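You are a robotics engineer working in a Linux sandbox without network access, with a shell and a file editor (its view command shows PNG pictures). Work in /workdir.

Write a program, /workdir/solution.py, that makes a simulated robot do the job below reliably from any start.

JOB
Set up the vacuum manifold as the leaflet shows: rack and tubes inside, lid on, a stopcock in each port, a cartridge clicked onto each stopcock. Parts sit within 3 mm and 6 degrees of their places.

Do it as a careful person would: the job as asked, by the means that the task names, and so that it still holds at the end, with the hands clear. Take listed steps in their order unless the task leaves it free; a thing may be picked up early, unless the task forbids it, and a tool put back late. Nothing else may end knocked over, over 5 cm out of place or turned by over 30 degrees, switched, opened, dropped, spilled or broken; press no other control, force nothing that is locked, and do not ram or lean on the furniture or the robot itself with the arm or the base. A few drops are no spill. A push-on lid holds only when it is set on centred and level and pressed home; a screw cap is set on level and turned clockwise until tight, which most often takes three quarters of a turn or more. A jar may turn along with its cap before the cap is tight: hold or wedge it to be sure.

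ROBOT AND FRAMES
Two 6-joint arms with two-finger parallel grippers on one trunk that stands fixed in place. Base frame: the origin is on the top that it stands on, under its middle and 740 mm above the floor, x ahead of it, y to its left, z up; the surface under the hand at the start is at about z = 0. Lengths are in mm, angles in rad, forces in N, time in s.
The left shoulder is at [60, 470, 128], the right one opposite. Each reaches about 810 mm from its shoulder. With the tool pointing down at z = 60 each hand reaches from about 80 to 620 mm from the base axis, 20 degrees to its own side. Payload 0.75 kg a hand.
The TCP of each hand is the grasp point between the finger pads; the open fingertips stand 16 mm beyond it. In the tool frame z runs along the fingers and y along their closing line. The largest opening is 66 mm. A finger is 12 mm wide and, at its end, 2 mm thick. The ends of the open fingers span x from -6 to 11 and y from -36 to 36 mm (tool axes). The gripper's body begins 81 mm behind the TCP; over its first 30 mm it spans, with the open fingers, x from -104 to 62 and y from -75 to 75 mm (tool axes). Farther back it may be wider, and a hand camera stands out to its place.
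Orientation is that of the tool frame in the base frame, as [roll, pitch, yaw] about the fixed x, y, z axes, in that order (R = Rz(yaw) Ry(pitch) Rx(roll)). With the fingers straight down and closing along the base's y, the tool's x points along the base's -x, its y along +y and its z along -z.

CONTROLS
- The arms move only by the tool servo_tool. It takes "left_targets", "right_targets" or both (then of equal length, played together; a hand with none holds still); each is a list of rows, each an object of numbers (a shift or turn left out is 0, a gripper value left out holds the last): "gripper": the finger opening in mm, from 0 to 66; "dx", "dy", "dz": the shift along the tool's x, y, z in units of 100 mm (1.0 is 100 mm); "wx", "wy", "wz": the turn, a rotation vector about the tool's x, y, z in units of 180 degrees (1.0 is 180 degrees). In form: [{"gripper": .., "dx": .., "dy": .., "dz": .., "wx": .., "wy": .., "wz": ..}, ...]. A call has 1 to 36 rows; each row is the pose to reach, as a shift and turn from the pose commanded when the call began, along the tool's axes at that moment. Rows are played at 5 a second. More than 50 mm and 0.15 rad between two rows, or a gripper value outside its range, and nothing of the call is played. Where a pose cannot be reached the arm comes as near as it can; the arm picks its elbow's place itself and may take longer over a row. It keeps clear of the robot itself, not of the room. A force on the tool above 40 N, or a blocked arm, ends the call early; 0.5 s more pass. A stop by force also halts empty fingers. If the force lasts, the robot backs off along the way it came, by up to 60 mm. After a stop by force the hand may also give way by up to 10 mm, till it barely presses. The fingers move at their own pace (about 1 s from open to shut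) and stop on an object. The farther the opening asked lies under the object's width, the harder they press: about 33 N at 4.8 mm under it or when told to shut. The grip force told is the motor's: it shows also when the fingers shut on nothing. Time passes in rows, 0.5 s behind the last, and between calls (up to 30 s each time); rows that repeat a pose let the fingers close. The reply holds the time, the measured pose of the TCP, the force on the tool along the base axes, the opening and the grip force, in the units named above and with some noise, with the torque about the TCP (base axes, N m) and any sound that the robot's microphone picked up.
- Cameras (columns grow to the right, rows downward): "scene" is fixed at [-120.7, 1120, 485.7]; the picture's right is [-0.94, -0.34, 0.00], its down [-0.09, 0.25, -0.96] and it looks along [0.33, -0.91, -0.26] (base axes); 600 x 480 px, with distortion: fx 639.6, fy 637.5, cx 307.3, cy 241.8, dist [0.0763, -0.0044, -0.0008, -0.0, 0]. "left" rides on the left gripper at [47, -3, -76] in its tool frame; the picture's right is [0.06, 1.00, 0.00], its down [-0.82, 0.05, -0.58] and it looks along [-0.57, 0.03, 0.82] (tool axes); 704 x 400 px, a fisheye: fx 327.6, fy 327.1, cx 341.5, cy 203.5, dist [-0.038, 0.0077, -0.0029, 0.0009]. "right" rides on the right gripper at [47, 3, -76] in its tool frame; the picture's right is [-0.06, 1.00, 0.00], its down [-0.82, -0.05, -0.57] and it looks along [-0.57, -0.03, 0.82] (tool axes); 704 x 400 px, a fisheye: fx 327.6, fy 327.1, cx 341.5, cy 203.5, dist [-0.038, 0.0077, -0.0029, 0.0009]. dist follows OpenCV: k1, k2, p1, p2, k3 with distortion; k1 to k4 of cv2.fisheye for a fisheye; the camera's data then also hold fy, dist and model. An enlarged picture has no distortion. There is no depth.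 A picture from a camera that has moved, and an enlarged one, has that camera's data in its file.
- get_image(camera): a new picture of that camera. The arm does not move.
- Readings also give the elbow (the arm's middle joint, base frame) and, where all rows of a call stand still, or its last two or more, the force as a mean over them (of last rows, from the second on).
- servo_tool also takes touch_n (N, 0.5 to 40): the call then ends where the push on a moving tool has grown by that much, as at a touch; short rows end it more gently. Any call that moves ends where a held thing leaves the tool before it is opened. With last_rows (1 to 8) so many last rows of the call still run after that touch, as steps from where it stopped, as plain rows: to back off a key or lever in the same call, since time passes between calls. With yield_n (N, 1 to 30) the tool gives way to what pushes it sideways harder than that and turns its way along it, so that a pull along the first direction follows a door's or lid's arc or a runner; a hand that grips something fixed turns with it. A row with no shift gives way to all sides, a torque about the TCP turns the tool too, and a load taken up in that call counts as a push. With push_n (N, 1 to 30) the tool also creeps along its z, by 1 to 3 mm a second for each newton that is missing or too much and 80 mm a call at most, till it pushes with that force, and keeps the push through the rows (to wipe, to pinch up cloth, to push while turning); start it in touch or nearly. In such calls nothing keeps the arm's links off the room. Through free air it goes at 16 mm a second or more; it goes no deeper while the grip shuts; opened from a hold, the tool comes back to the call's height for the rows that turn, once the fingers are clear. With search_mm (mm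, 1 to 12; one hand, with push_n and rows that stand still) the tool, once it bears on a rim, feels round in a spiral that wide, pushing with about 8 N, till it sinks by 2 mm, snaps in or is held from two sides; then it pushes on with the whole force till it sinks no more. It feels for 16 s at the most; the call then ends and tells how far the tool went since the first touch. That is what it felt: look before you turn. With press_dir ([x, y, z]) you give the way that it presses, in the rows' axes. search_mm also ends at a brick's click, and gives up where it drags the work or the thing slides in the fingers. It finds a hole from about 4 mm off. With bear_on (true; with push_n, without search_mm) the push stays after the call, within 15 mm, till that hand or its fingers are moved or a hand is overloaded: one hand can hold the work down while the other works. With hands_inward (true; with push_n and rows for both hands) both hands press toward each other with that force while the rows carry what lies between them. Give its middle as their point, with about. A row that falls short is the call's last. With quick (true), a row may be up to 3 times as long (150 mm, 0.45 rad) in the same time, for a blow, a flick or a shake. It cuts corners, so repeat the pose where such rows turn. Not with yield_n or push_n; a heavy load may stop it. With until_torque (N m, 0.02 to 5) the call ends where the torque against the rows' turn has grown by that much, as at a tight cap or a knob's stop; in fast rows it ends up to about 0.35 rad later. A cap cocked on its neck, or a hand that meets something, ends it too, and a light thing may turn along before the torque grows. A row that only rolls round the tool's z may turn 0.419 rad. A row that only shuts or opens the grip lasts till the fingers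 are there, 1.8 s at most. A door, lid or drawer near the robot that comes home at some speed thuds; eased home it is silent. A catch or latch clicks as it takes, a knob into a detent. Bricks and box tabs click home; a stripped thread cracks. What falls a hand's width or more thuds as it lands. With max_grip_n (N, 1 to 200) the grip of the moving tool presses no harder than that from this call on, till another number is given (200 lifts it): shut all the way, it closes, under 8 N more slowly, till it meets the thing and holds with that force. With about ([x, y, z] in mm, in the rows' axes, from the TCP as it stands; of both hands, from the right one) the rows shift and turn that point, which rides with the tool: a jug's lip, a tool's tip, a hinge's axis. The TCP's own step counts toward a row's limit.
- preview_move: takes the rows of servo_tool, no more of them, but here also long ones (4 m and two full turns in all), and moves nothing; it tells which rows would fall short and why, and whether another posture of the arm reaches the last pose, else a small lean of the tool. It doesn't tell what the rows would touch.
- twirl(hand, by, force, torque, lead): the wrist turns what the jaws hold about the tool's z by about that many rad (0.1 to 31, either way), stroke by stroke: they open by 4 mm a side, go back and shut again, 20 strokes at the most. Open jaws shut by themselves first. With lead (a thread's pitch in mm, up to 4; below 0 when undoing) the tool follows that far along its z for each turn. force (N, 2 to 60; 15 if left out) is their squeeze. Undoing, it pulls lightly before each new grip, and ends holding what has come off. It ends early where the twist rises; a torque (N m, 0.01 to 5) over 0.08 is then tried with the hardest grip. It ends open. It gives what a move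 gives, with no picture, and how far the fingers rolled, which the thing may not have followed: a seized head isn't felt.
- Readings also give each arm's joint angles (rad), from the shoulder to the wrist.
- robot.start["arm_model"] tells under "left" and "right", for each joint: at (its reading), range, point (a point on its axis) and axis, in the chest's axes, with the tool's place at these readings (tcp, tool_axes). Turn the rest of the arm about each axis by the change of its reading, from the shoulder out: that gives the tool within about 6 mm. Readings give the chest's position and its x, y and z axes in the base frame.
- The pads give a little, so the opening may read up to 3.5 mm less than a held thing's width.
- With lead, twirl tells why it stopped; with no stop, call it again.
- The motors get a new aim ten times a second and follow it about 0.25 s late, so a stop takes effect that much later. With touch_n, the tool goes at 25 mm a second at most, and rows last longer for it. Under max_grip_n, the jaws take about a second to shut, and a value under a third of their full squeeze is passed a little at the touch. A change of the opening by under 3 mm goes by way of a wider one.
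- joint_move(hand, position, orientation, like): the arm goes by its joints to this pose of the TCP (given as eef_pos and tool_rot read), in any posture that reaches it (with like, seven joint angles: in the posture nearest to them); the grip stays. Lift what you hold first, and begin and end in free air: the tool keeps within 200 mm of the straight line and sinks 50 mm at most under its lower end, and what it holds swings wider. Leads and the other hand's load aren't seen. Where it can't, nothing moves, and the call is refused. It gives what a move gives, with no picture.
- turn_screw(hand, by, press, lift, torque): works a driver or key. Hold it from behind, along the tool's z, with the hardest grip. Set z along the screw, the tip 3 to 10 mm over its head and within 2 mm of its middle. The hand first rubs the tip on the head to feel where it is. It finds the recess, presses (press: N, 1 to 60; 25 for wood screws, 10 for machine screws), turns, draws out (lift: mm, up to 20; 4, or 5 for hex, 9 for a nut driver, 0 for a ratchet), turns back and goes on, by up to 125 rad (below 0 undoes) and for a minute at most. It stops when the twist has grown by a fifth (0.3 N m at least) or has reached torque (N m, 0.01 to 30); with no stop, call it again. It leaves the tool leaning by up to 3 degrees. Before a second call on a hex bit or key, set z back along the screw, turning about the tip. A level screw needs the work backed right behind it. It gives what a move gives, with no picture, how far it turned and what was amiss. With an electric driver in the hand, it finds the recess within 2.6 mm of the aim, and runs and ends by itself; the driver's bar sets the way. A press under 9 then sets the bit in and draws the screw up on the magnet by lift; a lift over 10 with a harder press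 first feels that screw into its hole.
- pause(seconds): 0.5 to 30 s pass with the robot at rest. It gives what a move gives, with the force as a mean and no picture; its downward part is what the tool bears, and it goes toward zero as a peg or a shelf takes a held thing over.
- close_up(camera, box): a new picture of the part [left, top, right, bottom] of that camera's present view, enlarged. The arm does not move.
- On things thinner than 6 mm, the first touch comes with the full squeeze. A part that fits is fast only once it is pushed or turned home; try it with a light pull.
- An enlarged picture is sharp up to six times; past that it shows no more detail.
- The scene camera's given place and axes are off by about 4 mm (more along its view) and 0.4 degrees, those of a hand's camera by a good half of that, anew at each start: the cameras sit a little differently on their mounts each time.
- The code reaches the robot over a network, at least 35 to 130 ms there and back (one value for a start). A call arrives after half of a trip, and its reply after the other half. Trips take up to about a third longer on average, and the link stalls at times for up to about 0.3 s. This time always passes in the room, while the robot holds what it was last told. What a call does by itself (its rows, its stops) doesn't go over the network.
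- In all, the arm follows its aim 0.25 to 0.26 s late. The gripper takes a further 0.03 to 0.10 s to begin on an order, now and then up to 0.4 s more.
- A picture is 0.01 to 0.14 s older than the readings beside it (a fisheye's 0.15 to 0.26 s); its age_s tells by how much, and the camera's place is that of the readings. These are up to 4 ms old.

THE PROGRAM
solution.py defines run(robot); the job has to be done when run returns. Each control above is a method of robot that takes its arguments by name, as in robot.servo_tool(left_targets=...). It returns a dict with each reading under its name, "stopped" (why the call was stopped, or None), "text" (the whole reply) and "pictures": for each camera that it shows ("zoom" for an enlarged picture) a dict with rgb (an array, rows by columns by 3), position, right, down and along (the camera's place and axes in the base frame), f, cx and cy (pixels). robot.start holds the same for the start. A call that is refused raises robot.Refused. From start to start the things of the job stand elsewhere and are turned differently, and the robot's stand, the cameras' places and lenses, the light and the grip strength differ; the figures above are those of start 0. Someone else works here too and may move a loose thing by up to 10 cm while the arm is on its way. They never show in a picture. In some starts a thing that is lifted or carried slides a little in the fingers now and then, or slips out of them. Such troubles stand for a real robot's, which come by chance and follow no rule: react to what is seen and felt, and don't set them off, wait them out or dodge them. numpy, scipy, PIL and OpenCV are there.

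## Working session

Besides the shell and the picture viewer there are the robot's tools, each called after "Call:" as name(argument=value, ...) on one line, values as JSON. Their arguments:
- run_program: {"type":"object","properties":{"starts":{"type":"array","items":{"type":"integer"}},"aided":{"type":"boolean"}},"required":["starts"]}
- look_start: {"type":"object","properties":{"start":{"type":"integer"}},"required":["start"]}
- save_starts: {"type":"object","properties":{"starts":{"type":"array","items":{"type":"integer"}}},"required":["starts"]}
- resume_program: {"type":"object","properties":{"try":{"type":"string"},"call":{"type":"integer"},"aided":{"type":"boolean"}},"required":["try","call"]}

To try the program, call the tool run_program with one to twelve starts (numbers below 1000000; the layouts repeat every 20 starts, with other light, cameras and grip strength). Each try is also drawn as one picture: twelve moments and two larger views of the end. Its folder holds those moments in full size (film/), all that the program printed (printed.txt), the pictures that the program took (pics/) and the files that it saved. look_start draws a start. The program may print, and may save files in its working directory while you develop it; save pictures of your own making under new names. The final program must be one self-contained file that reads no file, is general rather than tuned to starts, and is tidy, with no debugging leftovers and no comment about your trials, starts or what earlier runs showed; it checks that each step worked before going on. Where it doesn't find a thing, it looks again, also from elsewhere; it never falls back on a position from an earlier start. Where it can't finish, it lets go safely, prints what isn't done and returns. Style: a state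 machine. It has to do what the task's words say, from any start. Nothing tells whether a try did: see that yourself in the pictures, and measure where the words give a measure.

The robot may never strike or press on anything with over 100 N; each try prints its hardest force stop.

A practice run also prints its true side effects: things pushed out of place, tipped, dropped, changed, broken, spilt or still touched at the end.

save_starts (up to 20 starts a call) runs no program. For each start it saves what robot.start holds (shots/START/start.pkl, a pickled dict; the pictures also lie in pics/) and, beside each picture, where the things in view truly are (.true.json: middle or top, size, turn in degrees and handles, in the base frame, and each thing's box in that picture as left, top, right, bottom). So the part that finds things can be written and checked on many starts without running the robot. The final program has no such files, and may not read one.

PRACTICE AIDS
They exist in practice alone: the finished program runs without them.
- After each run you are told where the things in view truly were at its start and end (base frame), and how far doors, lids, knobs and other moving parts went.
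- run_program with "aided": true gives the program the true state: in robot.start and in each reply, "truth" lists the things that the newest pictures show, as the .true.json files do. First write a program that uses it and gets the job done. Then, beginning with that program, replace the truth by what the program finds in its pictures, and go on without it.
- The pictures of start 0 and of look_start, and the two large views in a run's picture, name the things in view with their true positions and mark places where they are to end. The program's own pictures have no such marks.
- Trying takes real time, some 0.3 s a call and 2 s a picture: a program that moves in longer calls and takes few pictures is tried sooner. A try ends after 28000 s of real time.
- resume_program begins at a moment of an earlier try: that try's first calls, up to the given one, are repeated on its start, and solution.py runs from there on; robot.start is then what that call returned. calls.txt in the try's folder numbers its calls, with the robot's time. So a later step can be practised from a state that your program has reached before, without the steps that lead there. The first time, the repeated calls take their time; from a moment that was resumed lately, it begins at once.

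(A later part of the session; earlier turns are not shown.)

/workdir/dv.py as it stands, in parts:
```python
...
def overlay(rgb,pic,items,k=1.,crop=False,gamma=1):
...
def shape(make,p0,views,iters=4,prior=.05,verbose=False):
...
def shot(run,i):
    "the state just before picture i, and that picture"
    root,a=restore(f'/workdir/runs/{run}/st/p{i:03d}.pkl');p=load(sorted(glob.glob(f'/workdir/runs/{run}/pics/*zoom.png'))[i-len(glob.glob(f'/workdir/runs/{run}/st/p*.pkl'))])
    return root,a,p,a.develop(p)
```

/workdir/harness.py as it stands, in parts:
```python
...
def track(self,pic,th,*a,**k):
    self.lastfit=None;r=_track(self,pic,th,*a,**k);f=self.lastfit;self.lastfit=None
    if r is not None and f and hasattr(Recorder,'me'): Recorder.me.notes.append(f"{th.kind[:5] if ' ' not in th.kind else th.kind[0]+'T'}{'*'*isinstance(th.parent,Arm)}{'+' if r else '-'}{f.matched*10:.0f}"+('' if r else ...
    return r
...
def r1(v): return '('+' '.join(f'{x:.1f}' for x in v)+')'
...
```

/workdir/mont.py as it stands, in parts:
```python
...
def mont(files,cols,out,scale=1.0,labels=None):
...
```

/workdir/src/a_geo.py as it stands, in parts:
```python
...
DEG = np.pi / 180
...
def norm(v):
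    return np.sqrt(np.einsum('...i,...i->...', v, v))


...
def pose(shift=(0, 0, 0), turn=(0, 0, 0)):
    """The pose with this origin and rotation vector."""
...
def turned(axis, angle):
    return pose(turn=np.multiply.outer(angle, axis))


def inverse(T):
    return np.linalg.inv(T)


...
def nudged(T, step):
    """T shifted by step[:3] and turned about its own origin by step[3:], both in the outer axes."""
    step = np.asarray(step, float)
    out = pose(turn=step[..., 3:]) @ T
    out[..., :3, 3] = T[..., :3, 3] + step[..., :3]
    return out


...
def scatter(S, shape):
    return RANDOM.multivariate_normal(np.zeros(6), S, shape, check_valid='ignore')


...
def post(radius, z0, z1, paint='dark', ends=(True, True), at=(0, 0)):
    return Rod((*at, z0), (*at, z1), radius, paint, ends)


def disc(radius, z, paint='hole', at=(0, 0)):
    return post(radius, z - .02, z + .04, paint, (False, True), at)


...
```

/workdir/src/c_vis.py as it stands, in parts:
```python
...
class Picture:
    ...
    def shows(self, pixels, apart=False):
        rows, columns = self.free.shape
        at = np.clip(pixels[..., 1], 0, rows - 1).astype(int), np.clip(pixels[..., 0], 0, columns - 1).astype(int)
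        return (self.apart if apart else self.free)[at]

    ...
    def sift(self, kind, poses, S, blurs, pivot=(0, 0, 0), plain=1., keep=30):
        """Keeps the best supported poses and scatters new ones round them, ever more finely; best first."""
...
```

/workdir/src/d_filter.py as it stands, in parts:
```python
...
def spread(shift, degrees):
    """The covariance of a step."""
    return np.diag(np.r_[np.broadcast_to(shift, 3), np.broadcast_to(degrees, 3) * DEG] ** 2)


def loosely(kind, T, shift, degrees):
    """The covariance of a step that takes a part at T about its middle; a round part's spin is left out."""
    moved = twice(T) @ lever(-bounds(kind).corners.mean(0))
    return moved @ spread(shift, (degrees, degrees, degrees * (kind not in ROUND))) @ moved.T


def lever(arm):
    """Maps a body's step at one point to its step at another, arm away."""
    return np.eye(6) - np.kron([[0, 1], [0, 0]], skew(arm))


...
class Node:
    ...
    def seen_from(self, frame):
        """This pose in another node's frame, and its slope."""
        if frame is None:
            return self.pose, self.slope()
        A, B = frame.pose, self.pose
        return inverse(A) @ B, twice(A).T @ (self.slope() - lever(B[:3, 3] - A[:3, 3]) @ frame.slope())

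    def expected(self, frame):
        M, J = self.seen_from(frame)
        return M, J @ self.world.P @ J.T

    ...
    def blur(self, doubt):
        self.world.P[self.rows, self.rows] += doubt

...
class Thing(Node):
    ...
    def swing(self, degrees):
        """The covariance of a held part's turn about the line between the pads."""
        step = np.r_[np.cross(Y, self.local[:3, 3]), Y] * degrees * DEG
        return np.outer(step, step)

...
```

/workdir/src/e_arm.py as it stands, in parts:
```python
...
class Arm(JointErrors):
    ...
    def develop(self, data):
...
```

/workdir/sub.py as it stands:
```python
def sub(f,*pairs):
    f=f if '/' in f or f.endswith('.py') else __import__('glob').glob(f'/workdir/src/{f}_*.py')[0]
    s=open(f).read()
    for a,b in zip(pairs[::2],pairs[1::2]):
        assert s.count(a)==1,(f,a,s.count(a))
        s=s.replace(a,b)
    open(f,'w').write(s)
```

View /workdir/v/a.png

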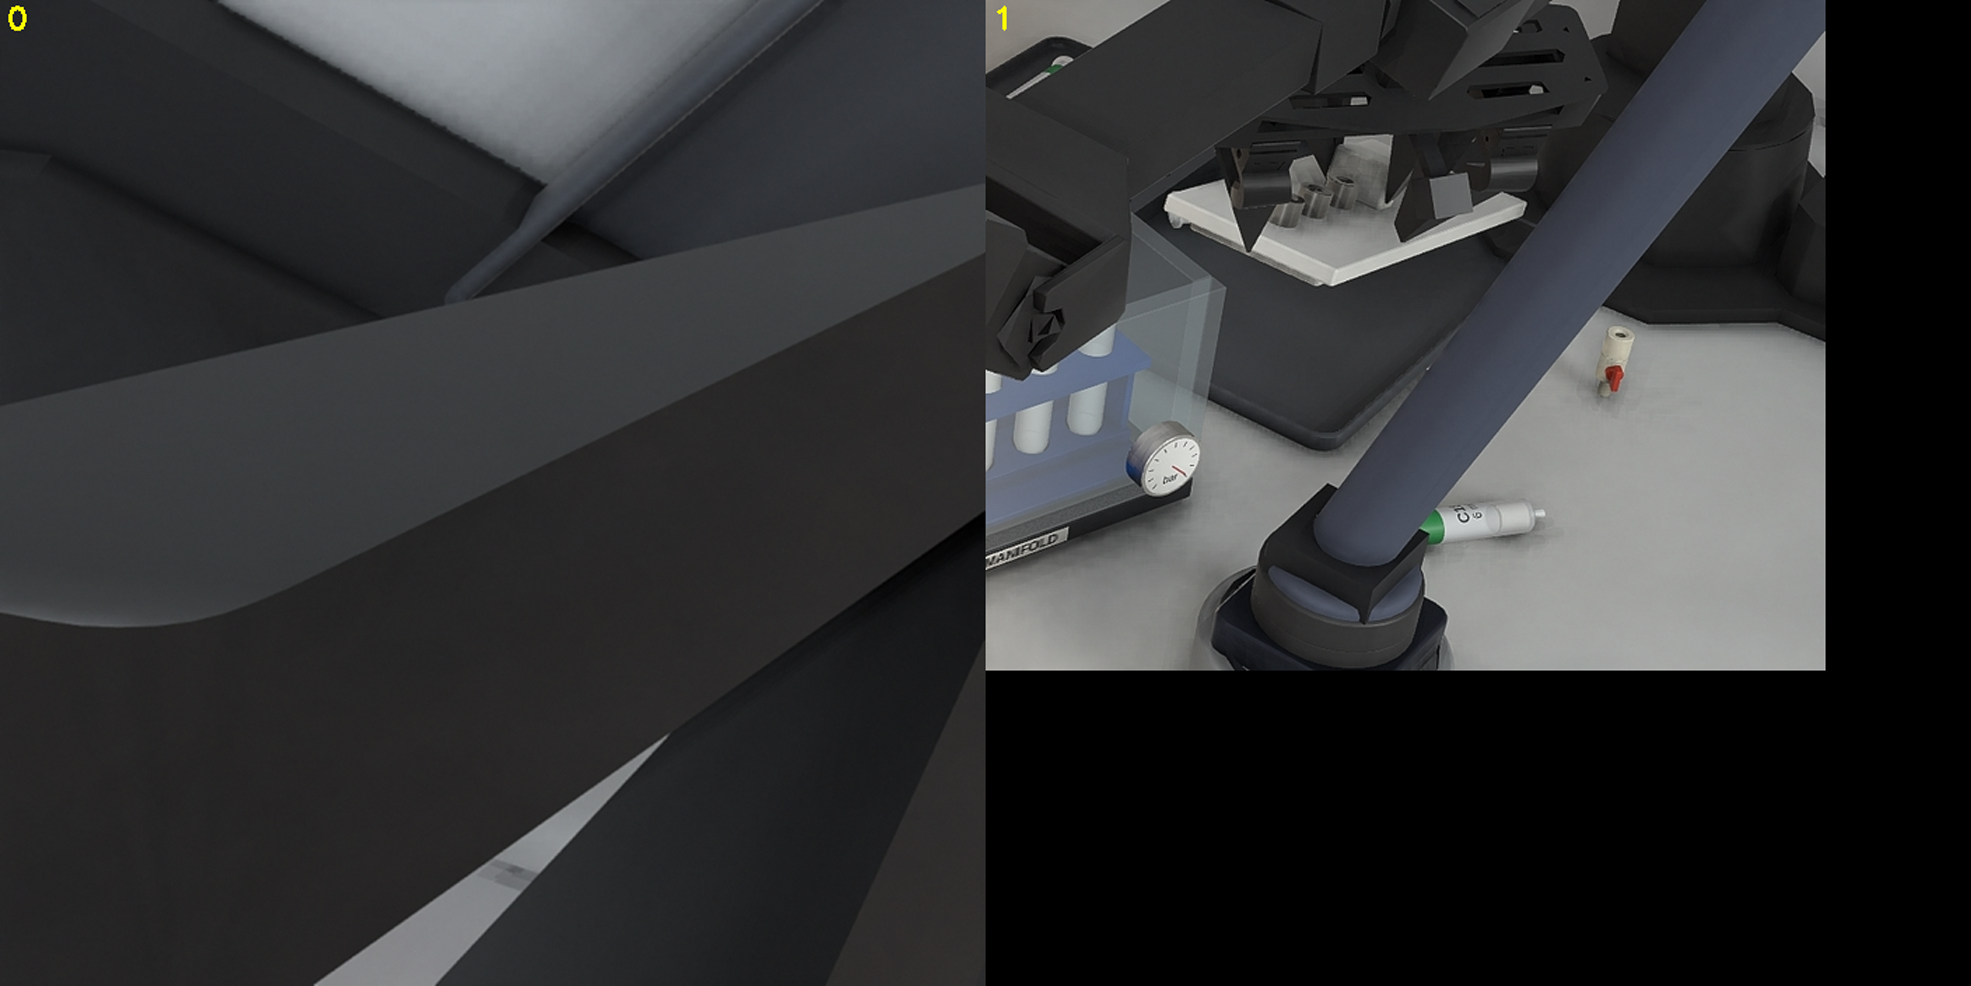

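```bash
cd /workdir; cat sub.py; cat src/a_geo.py | sed -n 1,110p; cat > slidetest.py <<'E'
from harness import *
import re
rng=np.random.default_rng(1);cases=[]
for run in sorted(glob.glob('runs/049_*')+glob.glob('runs/041_start2[0-3][4-7]')):
    for l in open(run+'/log.txt'):
        m=re.match(r'c\d+ p(\d+) \d+s (align|lift) .*?(\w+)\*\+(\d+)',l)
        if m and '*-' not in l and int(m[4])>=7: cases.append((run[5:],int(m[1]),m[3]))
rng.shuffle(cases:=[list(c) for c in cases]) if 0 else None
by={}
for c in cases: by.setdefault(c[2],[]).append(c)
part=int(sys.argv[1])
for kind,cs in by.items():
    cs=[cs[i] for i in rng.permutation(len(cs))[:int(sys.argv[2])]];res=[];t0=time.process_time()
    for n,(run,i,_) in enumerate(cs):
        steps=[np.r_[rng.normal(0,1,3)*(2,.2,3.5),rng.normal(0,1,3)*(.5,3,.5)*DEG] for k in range(2)];rolls=rng.normal(0,14,2)*DEG*(kind=='stopc')
        if n%2!=part: continue
        job,a,p,pic=shot(run,i);w=job.world;t=a.held
        if not w.track(pic,t,4): continue
        good=t.seen_from(a.lens)[0]
        for st,roll in zip(steps,rolls):
            job,a,p,pic=shot(run,i);w=job.world;t=a.held;pad=pose((3,0,10))
            t.local=nudged(pad,st)@inverse(pad)@a.lens.local@good@turned(Z,roll)
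            pic=a.develop(p);r=w.track(pic,t,4)
            M=t.seen_from(a.lens)[0];e=norm((M-good)[:3,3]);ang=np.arccos(min(1,M[:3,2]@good[:3,2]))/DEG
            res.append((r is True,e,ang))
    R=np.array(res,float);ok=(R[:,1]<2)&(R[:,2]<4)
    print(kind,len(R),'seen&right',int((R[:,0]*ok).sum()),'seen&wrong',int((R[:,0]*~ok).sum()),'(>4mm',int((R[:,0]*(R[:,1]>4)).sum()),') unseen',int((1-R[:,0]).sum()),'cpu/each %.2f'%((time.process_time()-t0)/len(R)))
E
export OMP_NUM_THREADS=1; (python slidetest.py 0 40 > /tmp/s0 2>&1 &) ; python slidetest.py 1 40 > /tmp/s1 2>&1; sleep 5; cat /tmp/s0 /tmp/s1
```

```text
def sub(f,*pairs):
    f=f if '/' in f or f.endswith('.py') else __import__('glob').glob(f'/workdir/src/{f}_*.py')[0]
    s=open(f).read()
    for a,b in zip(pairs[::2],pairs[1::2]):
        assert s.count(a)==1,(f,a,s.count(a))
        s=s.replace(a,b)
    open(f,'w').write(s)
"""Sets up the vacuum manifold: rack, tubes, lid, stopcocks, cartridges, in that order.

Things are found by fitting the edges of simple solid models to hand-camera close-ups. One Kalman
filter holds their poses together with the arms' joint errors and the cameras' mounting errors.
A state machine (class Job) takes each part through look, grasp, carry, align, insert and check.
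Lengths are in mm, angles in rad, forces in N.
"""
import itertools
from collections import Counter, namedtuple
from contextlib import suppress
from functools import lru_cache

import cv2
import numpy as np
from scipy.optimize import linear_sum_assignment
from scipy.sparse.csgraph import dijkstra

DEG = np.pi / 180
X, Y, Z = np.eye(3)
CROSS = np.cross(np.eye(3), np.eye(3)[:, None]).reshape(3, 9)
RANDOM = np.random.default_rng(0)


class Trouble(Exception):
    """A step did not work."""


# ---------------------------------------------------------------- poses (single or stacked)

def norm(v):
    return np.sqrt(np.einsum('...i,...i->...', v, v))


def unit(v):
    v = np.asarray(v, float)
    return v / (norm(v)[..., None] + 1e-12)


def skew(v):
    return (np.asarray(v, float) @ CROSS).reshape(*np.shape(v), 3)


def pose(shift=(0, 0, 0), turn=(0, 0, 0)):
    """The pose with this origin and rotation vector."""
    shift, turn = np.broadcast_arrays(np.asarray(shift, float), np.asarray(turn, float))
    angle, axis = norm(turn)[..., None, None], unit(turn)
    T = np.zeros(shift.shape[:-1] + (4, 4))
    T[..., :3, :3] = (np.cos(angle) * np.eye(3) + np.sin(angle) * skew(axis)
                      + (1 - np.cos(angle)) * axis[..., None] * axis[..., None, :])
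    T[..., :3, 3], T[..., 3, 3] = shift, 1
    return T


def turned(axis, angle):
    return pose(turn=np.multiply.outer(angle, axis))


def inverse(T):
    return np.linalg.inv(T)


def carry(T, points):
    return np.asarray(points, float) @ np.swapaxes(T[..., :3, :3], -1, -2) + T[..., None, :3, 3]


def place(T, point):
    return T[..., :3, :3] @ np.asarray(point, float) + T[..., :3, 3]


def nudged(T, step):
    """T shifted by step[:3] and turned about its own origin by step[3:], both in the outer axes."""
    step = np.asarray(step, float)
    out = pose(turn=step[..., 3:]) @ T
    out[..., :3, 3] = T[..., :3, 3] + step[..., :3]
    return out


def between(A, B):
    """The step that nudges A to B."""
    return np.r_[B[:3, 3] - A[:3, 3], cv2.Rodrigues(B[:3, :3] @ A[:3, :3].T)[0].ravel()]


def scatter(S, shape):
    return RANDOM.multivariate_normal(np.zeros(6), S, shape, check_valid='ignore')


def heading(v):
    return np.arctan2(v[..., 1], v[..., 0])


def levelled(T, height):
    return pose((*T[:2, 3], height), heading(T[:3, 0]) * Z)


def grid(*axes):
    return np.array(list(itertools.product(*axes)), float)


def pointing(yaw, tilt):
    """The tool turned fingers down and back towards yaw; tilt > 0 swings the fingers that way."""
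    return turned(Z, yaw) @ turned(Y, np.pi - np.asarray(tilt))


# ---------------------------------------------------------------- solids

PAINT = {  # brightness, red - green, yellow - blue: against the table top
    'white': (.25, 0, 0), 'metal': (.05, 0, 0), 'pale': (-.1, 0, 0), 'grey': (-.35, 0, 0), 'dark': (-1, 0, 0),
    'hole': (-1.5, 0, 0), 'blue': (-.4, -.25, -.5), 'green': (-.5, -.45, .1), 'red': (-.4, .65, .37),
    'cream': (.05, .06, .17), 'brass': (-.2, .25, .6)}

rack 32 seen&right 29 seen&wrong 2 (>4mm 0 ) unseen 1 cpu/each 0.27
tube 40 seen&right 18 seen&wrong 15 (>4mm 5 ) unseen 7 cpu/each 0.21
lid 40 seen&right 36 seen&wrong 0 (>4mm 0 ) unseen 4 cpu/each 0.30
stopc 40 seen&right 20 seen&wrong 7 (>4mm 1 ) unseen 13 cpu/each 0.28
cartr 40 seen&right 28 seen&wrong 1 (>4mm 0 ) unseen 11 cpu/each 0.17
rack 30 seen&right 26 seen&wrong 0 (>4mm 0 ) unseen 4 cpu/each 0.29
tube 40 seen&right 13 seen&wrong 15 (>4mm 6 ) unseen 12 cpu/each 0.21
lid 38 seen&right 33 seen&wrong 0 (>4mm 0 ) unseen 5 cpu/each 0.28
stopc 40 seen&right 21 seen&wrong 4 (>4mm 1 ) unseen 15 cpu/each 0.26
cartr 40 seen&right 33 seen&wrong 1 (>4mm 1 ) unseen 6 cpu/each 0.19
```

```bash
cd /workdir; cat > /tmp/e.py <<'E'
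from sub import sub
sub('d','''    def swing(self, degrees):
        """The covariance of a held part's turn about the line between the pads."""
        step = np.r_[np.cross(Y, self.local[:3, 3]), Y] * degrees * DEG
        return np.outer(step, step)
''','''    def slip(self, slide, swing, roll):
        """The covariance of what a part can do between the pads; only a stopcock's roll shows."""
        moved, axis = lever(self.local[:3, 3] - PADS), np.r_[0 * Z, self.local[:3, 2]] * roll * DEG
        loose = moved @ spread(np.multiply(slide, (.8, .1, 1)), np.multiply(swing, (.15, 1, .15))) @ moved.T
        return loose + np.outer(axis, axis) * (self.kind == 'stopcock')
''','''        if self.kind in BIG and not (self.seat or self.held):
            return spread((3, 3, .1), (.05, .05, 2))
        loose = loosely(self.kind, self.local, 5 if self.kind in BIG else 3, 400 / self.box.size)
        return loose + self.swing(10 * (self.kind in BIG and self.held))
''','''        if self.held:
            return self.slip(5, 10, 0) if self.kind in BIG else self.slip(4, 6, 16)
        if self.kind in BIG and not self.seat:
            return spread((3, 3, .1), (.05, .05, 2))
        return loosely(self.kind, self.local, 5 if self.kind in BIG else 3, 400 / self.box.size)
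''','''PLAY = {''','''PADS = np.array([3, 0, 8])  # their middle, in the tool frame
PLAY = {''')
sub('f','''            start = picture.sift(thing.kind, nudged(M0, scatter(S, 400)), S / 4, blurs)[0]
            fit = max(fit, Fit(picture, edges, start, M0, S, (7, 4, 3)), key=lambda f: f.merit)
''','''            start = picture.sift(thing.kind, nudged(M0, scatter(S, 400)), S / 4, blurs)[0]
            fits = [fit, Fit(picture, edges, start, M0, S, (7, 4, 3))]
            for around, share, count in ((M0, .8, 8), (None, .2, 4)) * thing.held:
                around = max(fits, key=lambda fit: fit.merit).M if around is None else around
                fits += [Fit(picture, edges, M, M0, S, (12, 6, 3)) for M in nudged(around, scatter(S * share, count))]
            fit = max(fits, key=lambda fit: fit.merit)
''')
sub('j','part.blur(part.swing(3))','part.blur(part.slip(0, 3, 0))',
'part.blur(loosely(part.kind, part.local, 2, 400 / part.box.size))','part.blur(part.slip(2, 4, 10))')
E
python /tmp/e.py; export OMP_NUM_THREADS=1; (python slidetest.py 0 40 > /tmp/s0 2>&1 &) ; python slidetest.py 1 40 > /tmp/s1 2>&1; sleep 8; cat /tmp/s0 /tmp/s1
```

```text
rack 30 seen&right 27 seen&wrong 2 (>4mm 0 ) unseen 1 cpu/each 0.55
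tube 40 seen&right 21 seen&wrong 13 (>4mm 4 ) unseen 6 cpu/each 0.37
lid 40 seen&right 40 seen&wrong 0 (>4mm 0 ) unseen 0 cpu/each 0.45
stopc 40 seen&right 38 seen&wrong 0 (>4mm 0 ) unseen 2 cpu/each 0.59
cartr 40 seen&right 40 seen&wrong 0 (>4mm 0 ) unseen 0 cpu/each 0.39
```

```bash
sleep 5; cat /tmp/s0; cd /workdir; cat > q3.py <<'E'
from harness import *
import re
rng=np.random.default_rng(1);cases=[]
for run in sorted(glob.glob('runs/049_*')):
    for l in open(run+'/log.txt'):
        m=re.match(r'c\d+ p(\d+) \d+s (align|lift) .*?(tube)\*\+(\d+)',l)
        if m and '*-' not in l and int(m[4])>=7: cases.append((run[5:],int(m[1]),m[2]))
fs=[];labs=[]
for run,i,name in [cases[i] for i in rng.permutation(len(cases))[:30]]:
    st=np.r_[rng.normal(0,1,3)*(2,.2,3.5),rng.normal(0,1,3)*(.5,3,.5)*DEG]
    job,a,p,pic=shot(run,i);w=job.world;t=a.held
    if not w.track(pic,t,4): continue
    good=t.seen_from(a.lens)[0];gl=t.local
    job,a,p,pic=shot(run,i);w=job.world;t=a.held;pad=pose((3,0,10))
    t.local=nudged(pad,st)@inverse(pad)@a.lens.local@good
    pic=a.develop(p);r=w.track(pic,t,4)
    M=t.seen_from(a.lens)[0];e=(inverse(good)@M)[:3,3];ang=np.arccos(min(1,M[:3,2]@good[:3,2]))/DEG
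    print(run,i,name,r,r1(st[:3]),r1(e),round(ang,1),'axis',r1(t.local[:3,2]))
    if (not r or norm(e)>2) and len(fs)<12:
        fn=f'/tmp/o{len(fs):02d}.png';cv2.imwrite(fn,overlay(p['rgb'],pic,[(t.solids,good),(t.solids,M,(0,0,255))],.64));fs.append(fn);labs.append(f'{i} {r}')
mont(fs,4,'v/a.png',1,labs)
E
OMP_NUM_THREADS=1 python q3.py
```

```text
rack 32 seen&right 29 seen&wrong 2 (>4mm 0 ) unseen 1 cpu/each 0.54
tube 40 seen&right 29 seen&wrong 9 (>4mm 3 ) unseen 2 cpu/each 0.34
lid 40 seen&right 40 seen&wrong 0 (>4mm 0 ) unseen 0 cpu/each 0.57
stopc 40 seen&right 35 seen&wrong 4 (>4mm 0 ) unseen 1 cpu/each 0.67
cartr 40 seen&right 39 seen&wrong 0 (>4mm 0 ) unseen 1 cpu/each 0.44
049_start213 59 lift True (0.1 0.1 -3.4) (-0.0 -0.0 0.7) 0.2 axis (0.0 0.0 -1.0)
049_start211 44 align True (0.5 0.2 -5.8) (-0.3 0.0 0.1) 0.2 axis (-0.3 0.0 -1.0)
049_start211 35 lift True (-1.6 0.2 0.9) (0.9 0.4 -0.3) 0.6 axis (0.5 0.0 -0.9)
049_start209 43 align True (-0.2 -0.1 2.7) (0.3 0.0 0.2) 0.3 axis (0.0 0.0 -1.0)
049_start211 63 lift True (1.8 0.1 -2.2) (-0.2 0.0 0.3) 0.1 axis (-0.0 -0.0 -1.0)
049_start208 65 lift True (1.8 0.1 -0.3) (-0.3 -0.1 -0.1) 0.3 axis (-0.3 0.0 -1.0)
049_start209 62 lift True (-0.3 0.0 -5.0) (-0.0 0.0 0.1) 0.0 axis (-0.0 -0.0 -1.0)
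049_start209 50 align True (-0.3 0.1 4.3) (0.5 0.1 0.5) 0.6 axis (0.0 0.0 -1.0)
049_start218 79 align True (3.5 -0.0 -2.4) (-0.1 0.0 -1.4) 0.0 axis (0.0 0.0 -1.0)
049_start211 49 lift True (0.1 0.0 -2.5) (0.9 0.0 3.3) 0.7 axis (-0.2 0.0 -1.0)
049_start212 66 align True (3.0 -0.3 -8.6) (-0.0 0.0 0.2) 0.1 axis (-0.0 0.0 -1.0)
049_start218 63 lift True (-2.5 0.1 -2.9) (0.8 0.1 2.4) 0.9 axis (0.0 0.0 -1.0)
049_start213 52 align True (-0.8 0.1 -0.6) (0.1 0.0 0.1) 0.1 axis (0.0 0.0 -1.0)
049_start208 58 lift True (0.0 -0.2 -3.8) (1.3 0.3 2.8) 2.2 axis (-0.2 -0.0 -1.0)
049_start209 64 align True (1.0 -0.1 -0.8) (-0.3 -0.1 -0.2) 0.3 axis (-0.0 -0.0 -1.0)
049_start213 66 lift True (1.7 -0.1 -3.7) (0.6 0.2 3.0) 1.0 axis (0.0 0.0 -1.0)
049_start218 72 align False (-2.4 0.0 -7.5) (-1.3 0.0 7.6) 2.7 axis (-0.0 0.0 -1.0)
049_start212 75 align True (-1.3 0.0 2.5) (0.0 0.2 -0.1) 0.1 axis (-0.0 0.0 -1.0)
049_start214 66 align True (-1.2 -0.0 -0.3) (0.5 -0.0 1.9) 0.5 axis (0.0 -0.0 -1.0)
049_start209 55 lift True (-3.3 0.2 -2.0) (0.4 0.1 4.1) 0.1 axis (-0.0 0.0 -1.0)
049_start209 48 lift True (1.0 0.0 -3.3) (-0.0 0.0 -0.0) 0.1 axis (-0.0 0.0 -1.0)
049_start213 50 lift True (-1.6 0.0 -5.4) (0.6 0.2 3.5) 1.2 axis (0.0 -0.0 -1.0)
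049_start211 70 lift True (1.9 -0.5 0.1) (0.0 -0.0 -0.0) 0.1 axis (-0.0 -0.0 -1.0)
049_start210 75 align True (1.1 -0.2 6.4) (-0.2 -0.1 -0.5) 0.3 axis (-0.0 -0.0 -1.0)
049_start213 61 align True (-1.3 -0.0 -4.4) (-0.0 0.0 0.1) 0.0 axis (0.0 0.0 -1.0)
049_start213 75 align True (1.0 -0.1 -0.8) (-0.3 0.2 0.7) 0.4 axis (0.0 0.0 -1.0)
049_start213 54 align True (-0.9 -0.0 -1.2) (0.8 0.2 3.0) 1.3 axis (0.0 -0.0 -1.0)
049_start210 52 lift True (-0.6 -0.0 -2.3) (0.1 0.0 0.4) 0.1 axis (0.3 -0.0 -1.0)
049_start212 43 lift True (-2.3 -0.1 1.3) (2.4 0.2 0.3) 2.1 axis (-0.2 -0.0 -1.0)
049_start214 41 lift True (0.8 0.1 -4.9) (1.3 -0.0 3.0) 2.3 axis (-0.2 -0.0 -1.0)
```

View /workdir/v/a.png

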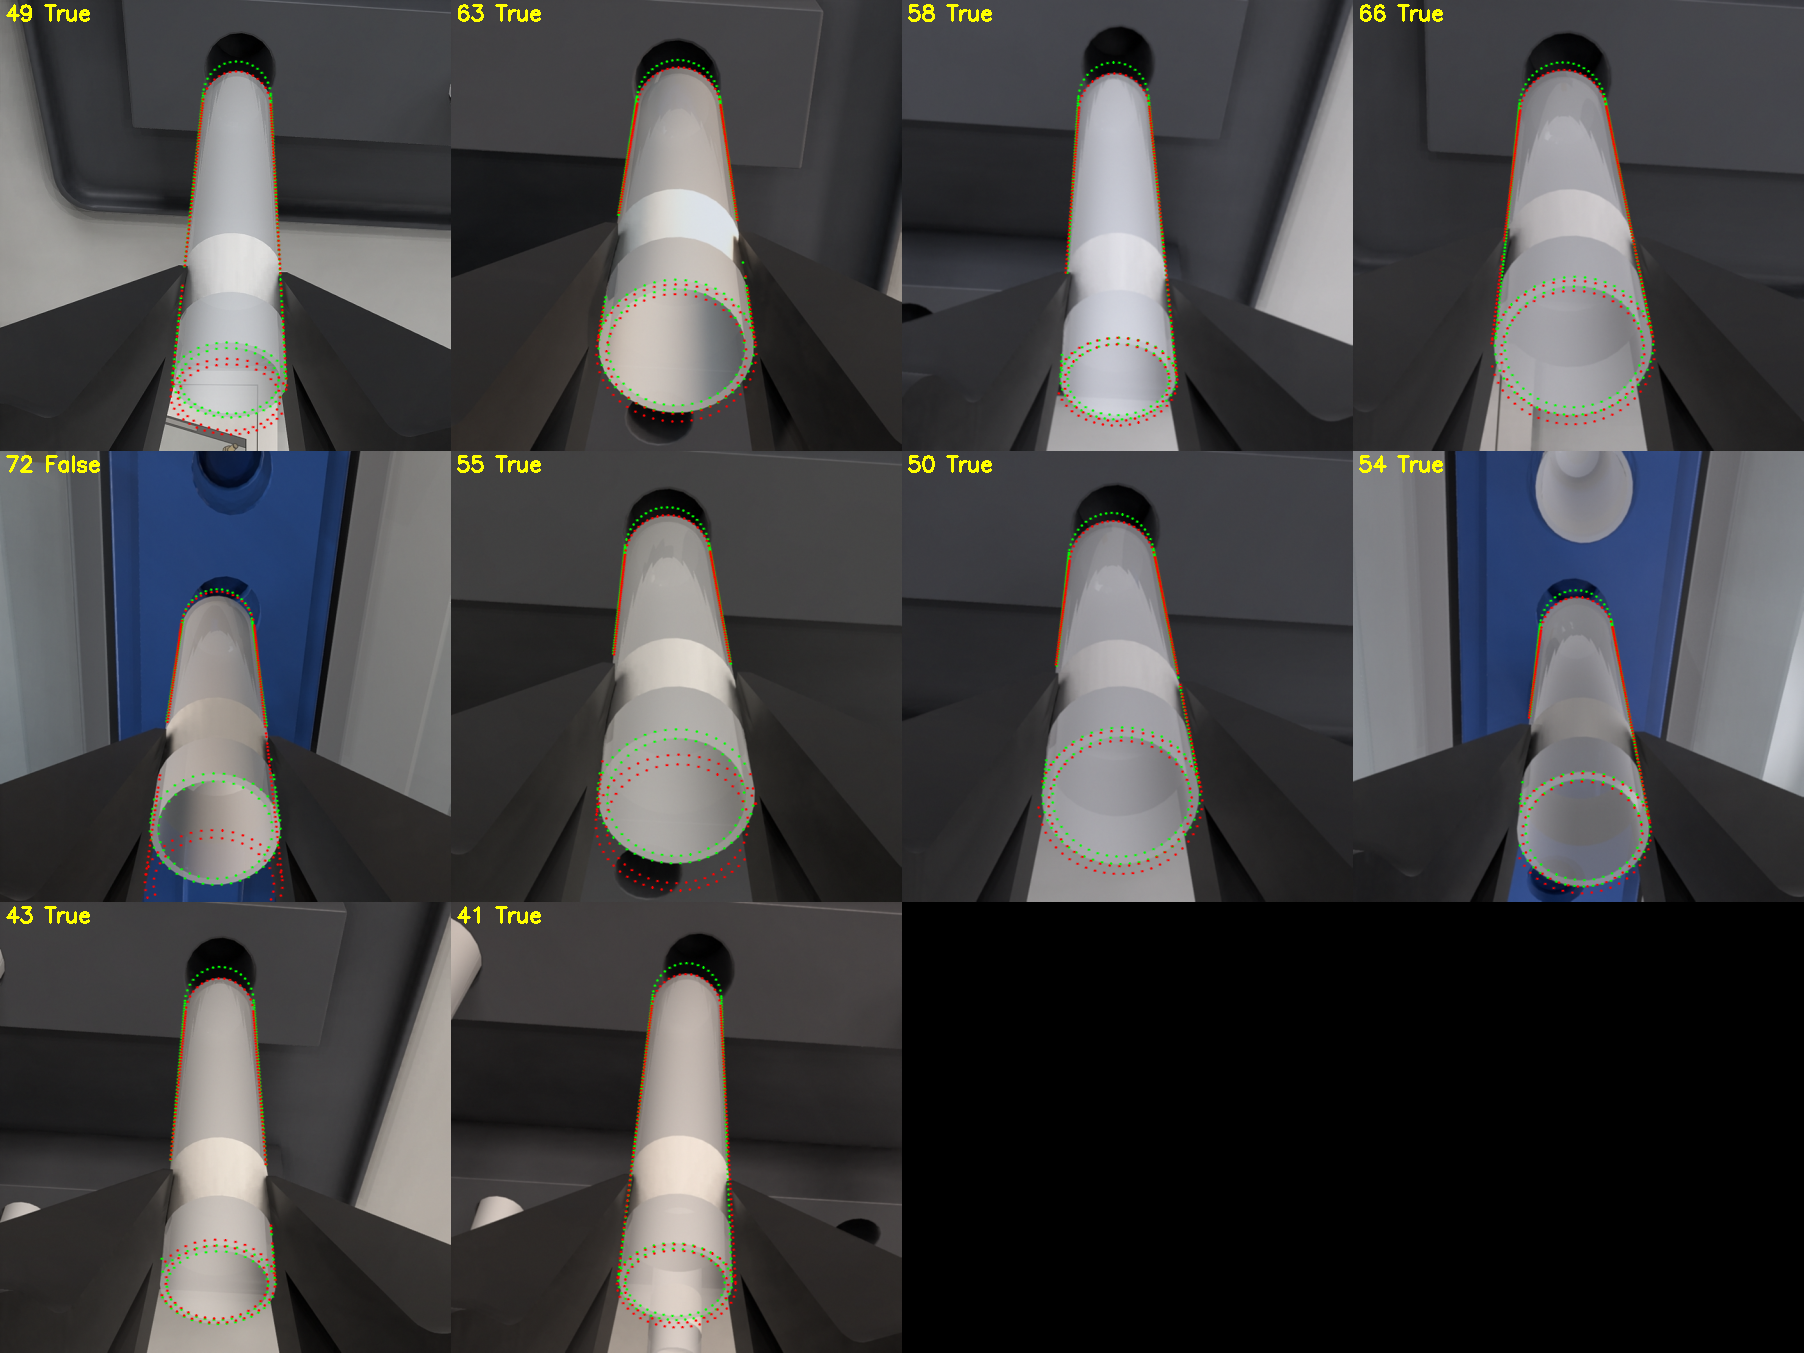

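```bash
cd /workdir; sed -n 110,228p src/a_geo.py
```

```text
class Block:
    """A box in the frame `on`; with top = (x0, y0, x1, y1) it tapers to that rectangle."""

    def __init__(self, low, high, paint='dark', creases=True, top=None, on=np.eye(4)):
        self.paint, self.creases = paint, creases
        ends = [(low[0], low[1], high[0], high[1]), top or (low[0], low[1], high[0], high[1])]
        c = carry(on, [[[(ends[k][2 * i], ends[k][2 * j + 1], (low[2], high[2])[k]) for k in (0, 1)]
                        for j in (0, 1)] for i in (0, 1)])
        self.corners, self.size = c.reshape(-1, 3), max(np.subtract(high, low))
        faces = [np.take(c, side, axis) for axis in range(3) for side in (0, 1)]
        normals = unit([np.cross(f[1, 0] - f[0, 0], f[0, 1] - f[0, 0]) for f in faces])
        middles = np.array([f.mean((0, 1)) for f in faces])
        self.normals = normals * np.sign(((middles - self.corners.mean(0)) * normals).sum(1))[:, None]
        self.levels = (middles * self.normals).sum(1)
        self.rims = [(np.take(np.take(c, j, b), i, a), 2 * a + i, 2 * b + j)
                     for a, b in ((0, 1), (0, 2), (1, 2)) for i in (0, 1) for j in (0, 1)]

    def edges(self, eye, step):
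        """Runs of (points, tangents, outward directions) on the edges that face the eye."""
        facing = self.normals @ eye > self.levels
        for (a, b), f, g in self.rims:
            if facing[f] != facing[g] or (facing[f] and self.creases):
                n = int(norm(b - a) / step + .7)
                along = (np.arange(n)[:, None] + .5) / max(n, 1)
                yield a + along * (b - a), unit(b - a) + 0 * along, self.normals[f] + self.normals[g] + 0 * along

    def hit(self, eye, rays, shrink):
        """Where eye + t * ray enters the solid."""
        slope = self.normals @ rays.T + 1e-12
        t = (self.levels - shrink - self.normals @ eye)[:, None] / slope
        enter, leave = np.where(slope < 0, t, -np.inf).max(0), np.where(slope > 0, t, np.inf).min(0)
        return np.where((enter < leave) & (leave > 0), enter, np.inf)

    def distance(self, points):
        out = self.normals @ points.T - self.levels[:, None]
        out = np.maximum(out[0::2], out[1::2])
        return np.sqrt((np.maximum(out, 0) ** 2).sum(0)) + np.minimum(out.max(0), 0)


class Rod:
    """A cylinder from a to b; ends tells which of its two circles show as edges."""

    def __init__(self, a, b, radius, paint='dark', ends=(True, True)):
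        self.a, self.b, self.radius, self.paint, self.ends = np.array(a, float), np.array(b, float), radius, paint, ends
        self.length, self.axis = norm(self.b - self.a), unit(self.b - self.a)
        u = unit(np.cross(self.axis, Y if abs(self.axis[1]) < .9 else X))
        self.across = np.array([u, np.cross(self.axis, u)])
        self.corners = np.concatenate([end + radius * self.ring(8) for end in (self.a, self.b)])

    def ring(self, n):
        angle = (np.arange(n) + .5) * 2 * np.pi / n
        return np.c_[np.cos(angle), np.sin(angle)] @ self.across

    def edges(self, eye, step):
        ring, flat = self.ring(max(int(2 * np.pi * self.radius / step), 4)), self.length < .1
        for end, out, shows in zip((self.a, self.b), (-self.axis, self.axis), self.ends):
            if shows:
                seen = ring[((ring @ (eye - end) > self.radius) & (not flat)) | (out @ (eye - end) > 0)]
                yield end + self.radius * seen, np.cross(self.axis, seen), seen + out * (not flat)
        aside = (eye - self.a) @ self.across.T @ self.across
        if not flat and norm(aside) > self.radius:
            n, cos = int(self.length / step + .7), self.radius / norm(aside)
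            along = (np.arange(n)[:, None] + .5) / max(n, 1)
            for side in (-1, 1):
                out = unit(aside) * cos + side * np.cross(self.axis, unit(aside)) * np.sqrt(1 - cos * cos)
                yield self.a + self.radius * out + along * (self.b - self.a), self.axis + 0 * along, out + 0 * along

    def hit(self, eye, rays, shrink):
        start, aside, slope = self.across @ (eye - self.a), rays @ self.across.T, rays @ self.axis + 1e-12
        a, b = (aside * aside).sum(1) + 1e-12, aside @ start
        square = b * b - a * (start @ start - (self.radius - shrink) ** 2)
        root, inset = np.sqrt(np.maximum(square, 0)), min(shrink, self.length / 3)
        caps = (np.array([[inset], [self.length - inset]]) - self.axis @ (eye - self.a)) / slope
        enter, leave = np.maximum((-b - root) / a, caps.min(0)), np.minimum((-b + root) / a, caps.max(0))
        return np.where((square > 0) & (enter < leave) & (leave > 0), enter, np.inf)

    def distance(self, points):
        u, v, w = np.r_[self.across, [self.axis]] @ (points - self.a).T
        out, past = np.hypot(u, v) - self.radius, np.abs(w - self.length / 2) - self.length / 2
        return np.hypot(np.maximum(out, 0), np.maximum(past, 0)) + np.minimum(np.maximum(out, past), 0)


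def slab(x, y, z0, z1, paint='dark', creases=True, at=(0, 0)):
    return Block((at[0] - x, at[1] - y, z0), (at[0] + x, at[1] + y, z1), paint, creases)


def post(radius, z0, z1, paint='dark', ends=(True, True), at=(0, 0)):
    return Rod((*at, z0), (*at, z1), radius, paint, ends)


def disc(radius, z, paint='hole', at=(0, 0)):
    return post(radius, z - .02, z + .04, paint, (False, True), at)


def first_hit(solids, eye, points, shrink=0.):
    """How far along each sight line to the points the first opaque solid comes."""
    return np.min([s.hit(eye, points - eye, shrink) for s in solids if s.paint != 'glass'], 0)


def shade(solids, eye, points):
    """The colour along each sight line, paler for each pane of glass in front."""
    t, glass = np.array([s.hit(eye, points - eye, 0) for s in solids]), np.array([s.paint == 'glass' for s in solids])
    first, paints = t[~glass].min(0), np.array([PAINT[s.paint] for s in solids if s.paint != 'glass'])
    return paints[t[~glass].argmin(0)] * (np.isfinite(first) * .55 ** (t[glass] < first).sum(0))[:, None]


def outline(solids, eye, step):
    """Visible edge points with their tangents, outward directions and the colour step going inward."""
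    runs = [run for solid in solids for run in solid.edges(eye, step)]
    points, tangents, out = (np.concatenate(column) for column in zip(*runs))
    side = unit(np.cross(tangents, points - eye))
    side *= np.where((side * out).sum(1) < 0, -1, 1)[:, None]
    seen = first_hit(solids, eye, points, .1) > 1 - .15 / norm(points - eye)
    points, tangents, side = points[seen], tangents[seen], side[seen]
    contrast = np.subtract(*np.split(shade(solids, eye, np.r_[points - .3 * side, points + .3 * side]), 2))
    contrast[norm(contrast[:, 1:]) > .2, 0] = 0
    return points, tangents, side, contrast
```

```bash
cd /workdir; cat > q3.py <<'E'
from harness import *
import re
rng=np.random.default_rng(1);cases=[]
for run in sorted(glob.glob('runs/049_*')):
    for l in open(run+'/log.txt'):
        m=re.match(r'c\d+ p(\d+) \d+s (lift) .*?(tube)\*\+(\d+)',l)
        if m and '*-' not in l and int(m[4])>=8: cases.append((run[5:],int(m[1]),m[2]))
views=[]
for run,i,name in [cases[i] for i in rng.permutation(len(cases))[:16]]:
    job,a,p,pic=shot(run,i);w=job.world;t=a.held;w.track(pic,t,4);M,S=t.expected(a.lens)
    views.append(dict(pic=pic,M=M,S=S+loosely('tube',M,1,1),p=p))
def make(z0,b0,b1,r): return [post(8,z0,b0,'white',(True,False)),post(8.02,b0,b1,'white'),post(8,b1,90,'white',(False,True)),disc(r,90,'white')]
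print(shape(make,(6,68,78,7),views,8,verbose=True))
p=shape(make,(6,68,78,7),views,8)[0];fs=[]
for v in views[:8]:
    fn=f'/tmp/o{len(fs):02d}.png';cv2.imwrite(fn,overlay(v['p']['rgb'],v['pic'],[(make(*p),v['M'])],.64));fs.append(fn)
mont(fs,4,'v/a.png',1)
E
OMP_NUM_THREADS=1 python q3.py
```

```text
[ 6.32 66.8  78.04  7.08]
[ 6.38 65.91 78.1   7.08]
[ 6.42 65.87 78.22  7.09]
[ 6.44 65.87 78.42  7.09]
[ 6.45 65.87 78.74  7.09]
[ 6.46 65.87 79.25  7.09]
[ 6.5  65.89 79.71  7.08]
[ 6.49 65.9  79.86  7.08]
(array([ 6.49, 65.9 , 79.86,  7.08]), array([0.22, 0.06, 0.06, 0.02]))
```

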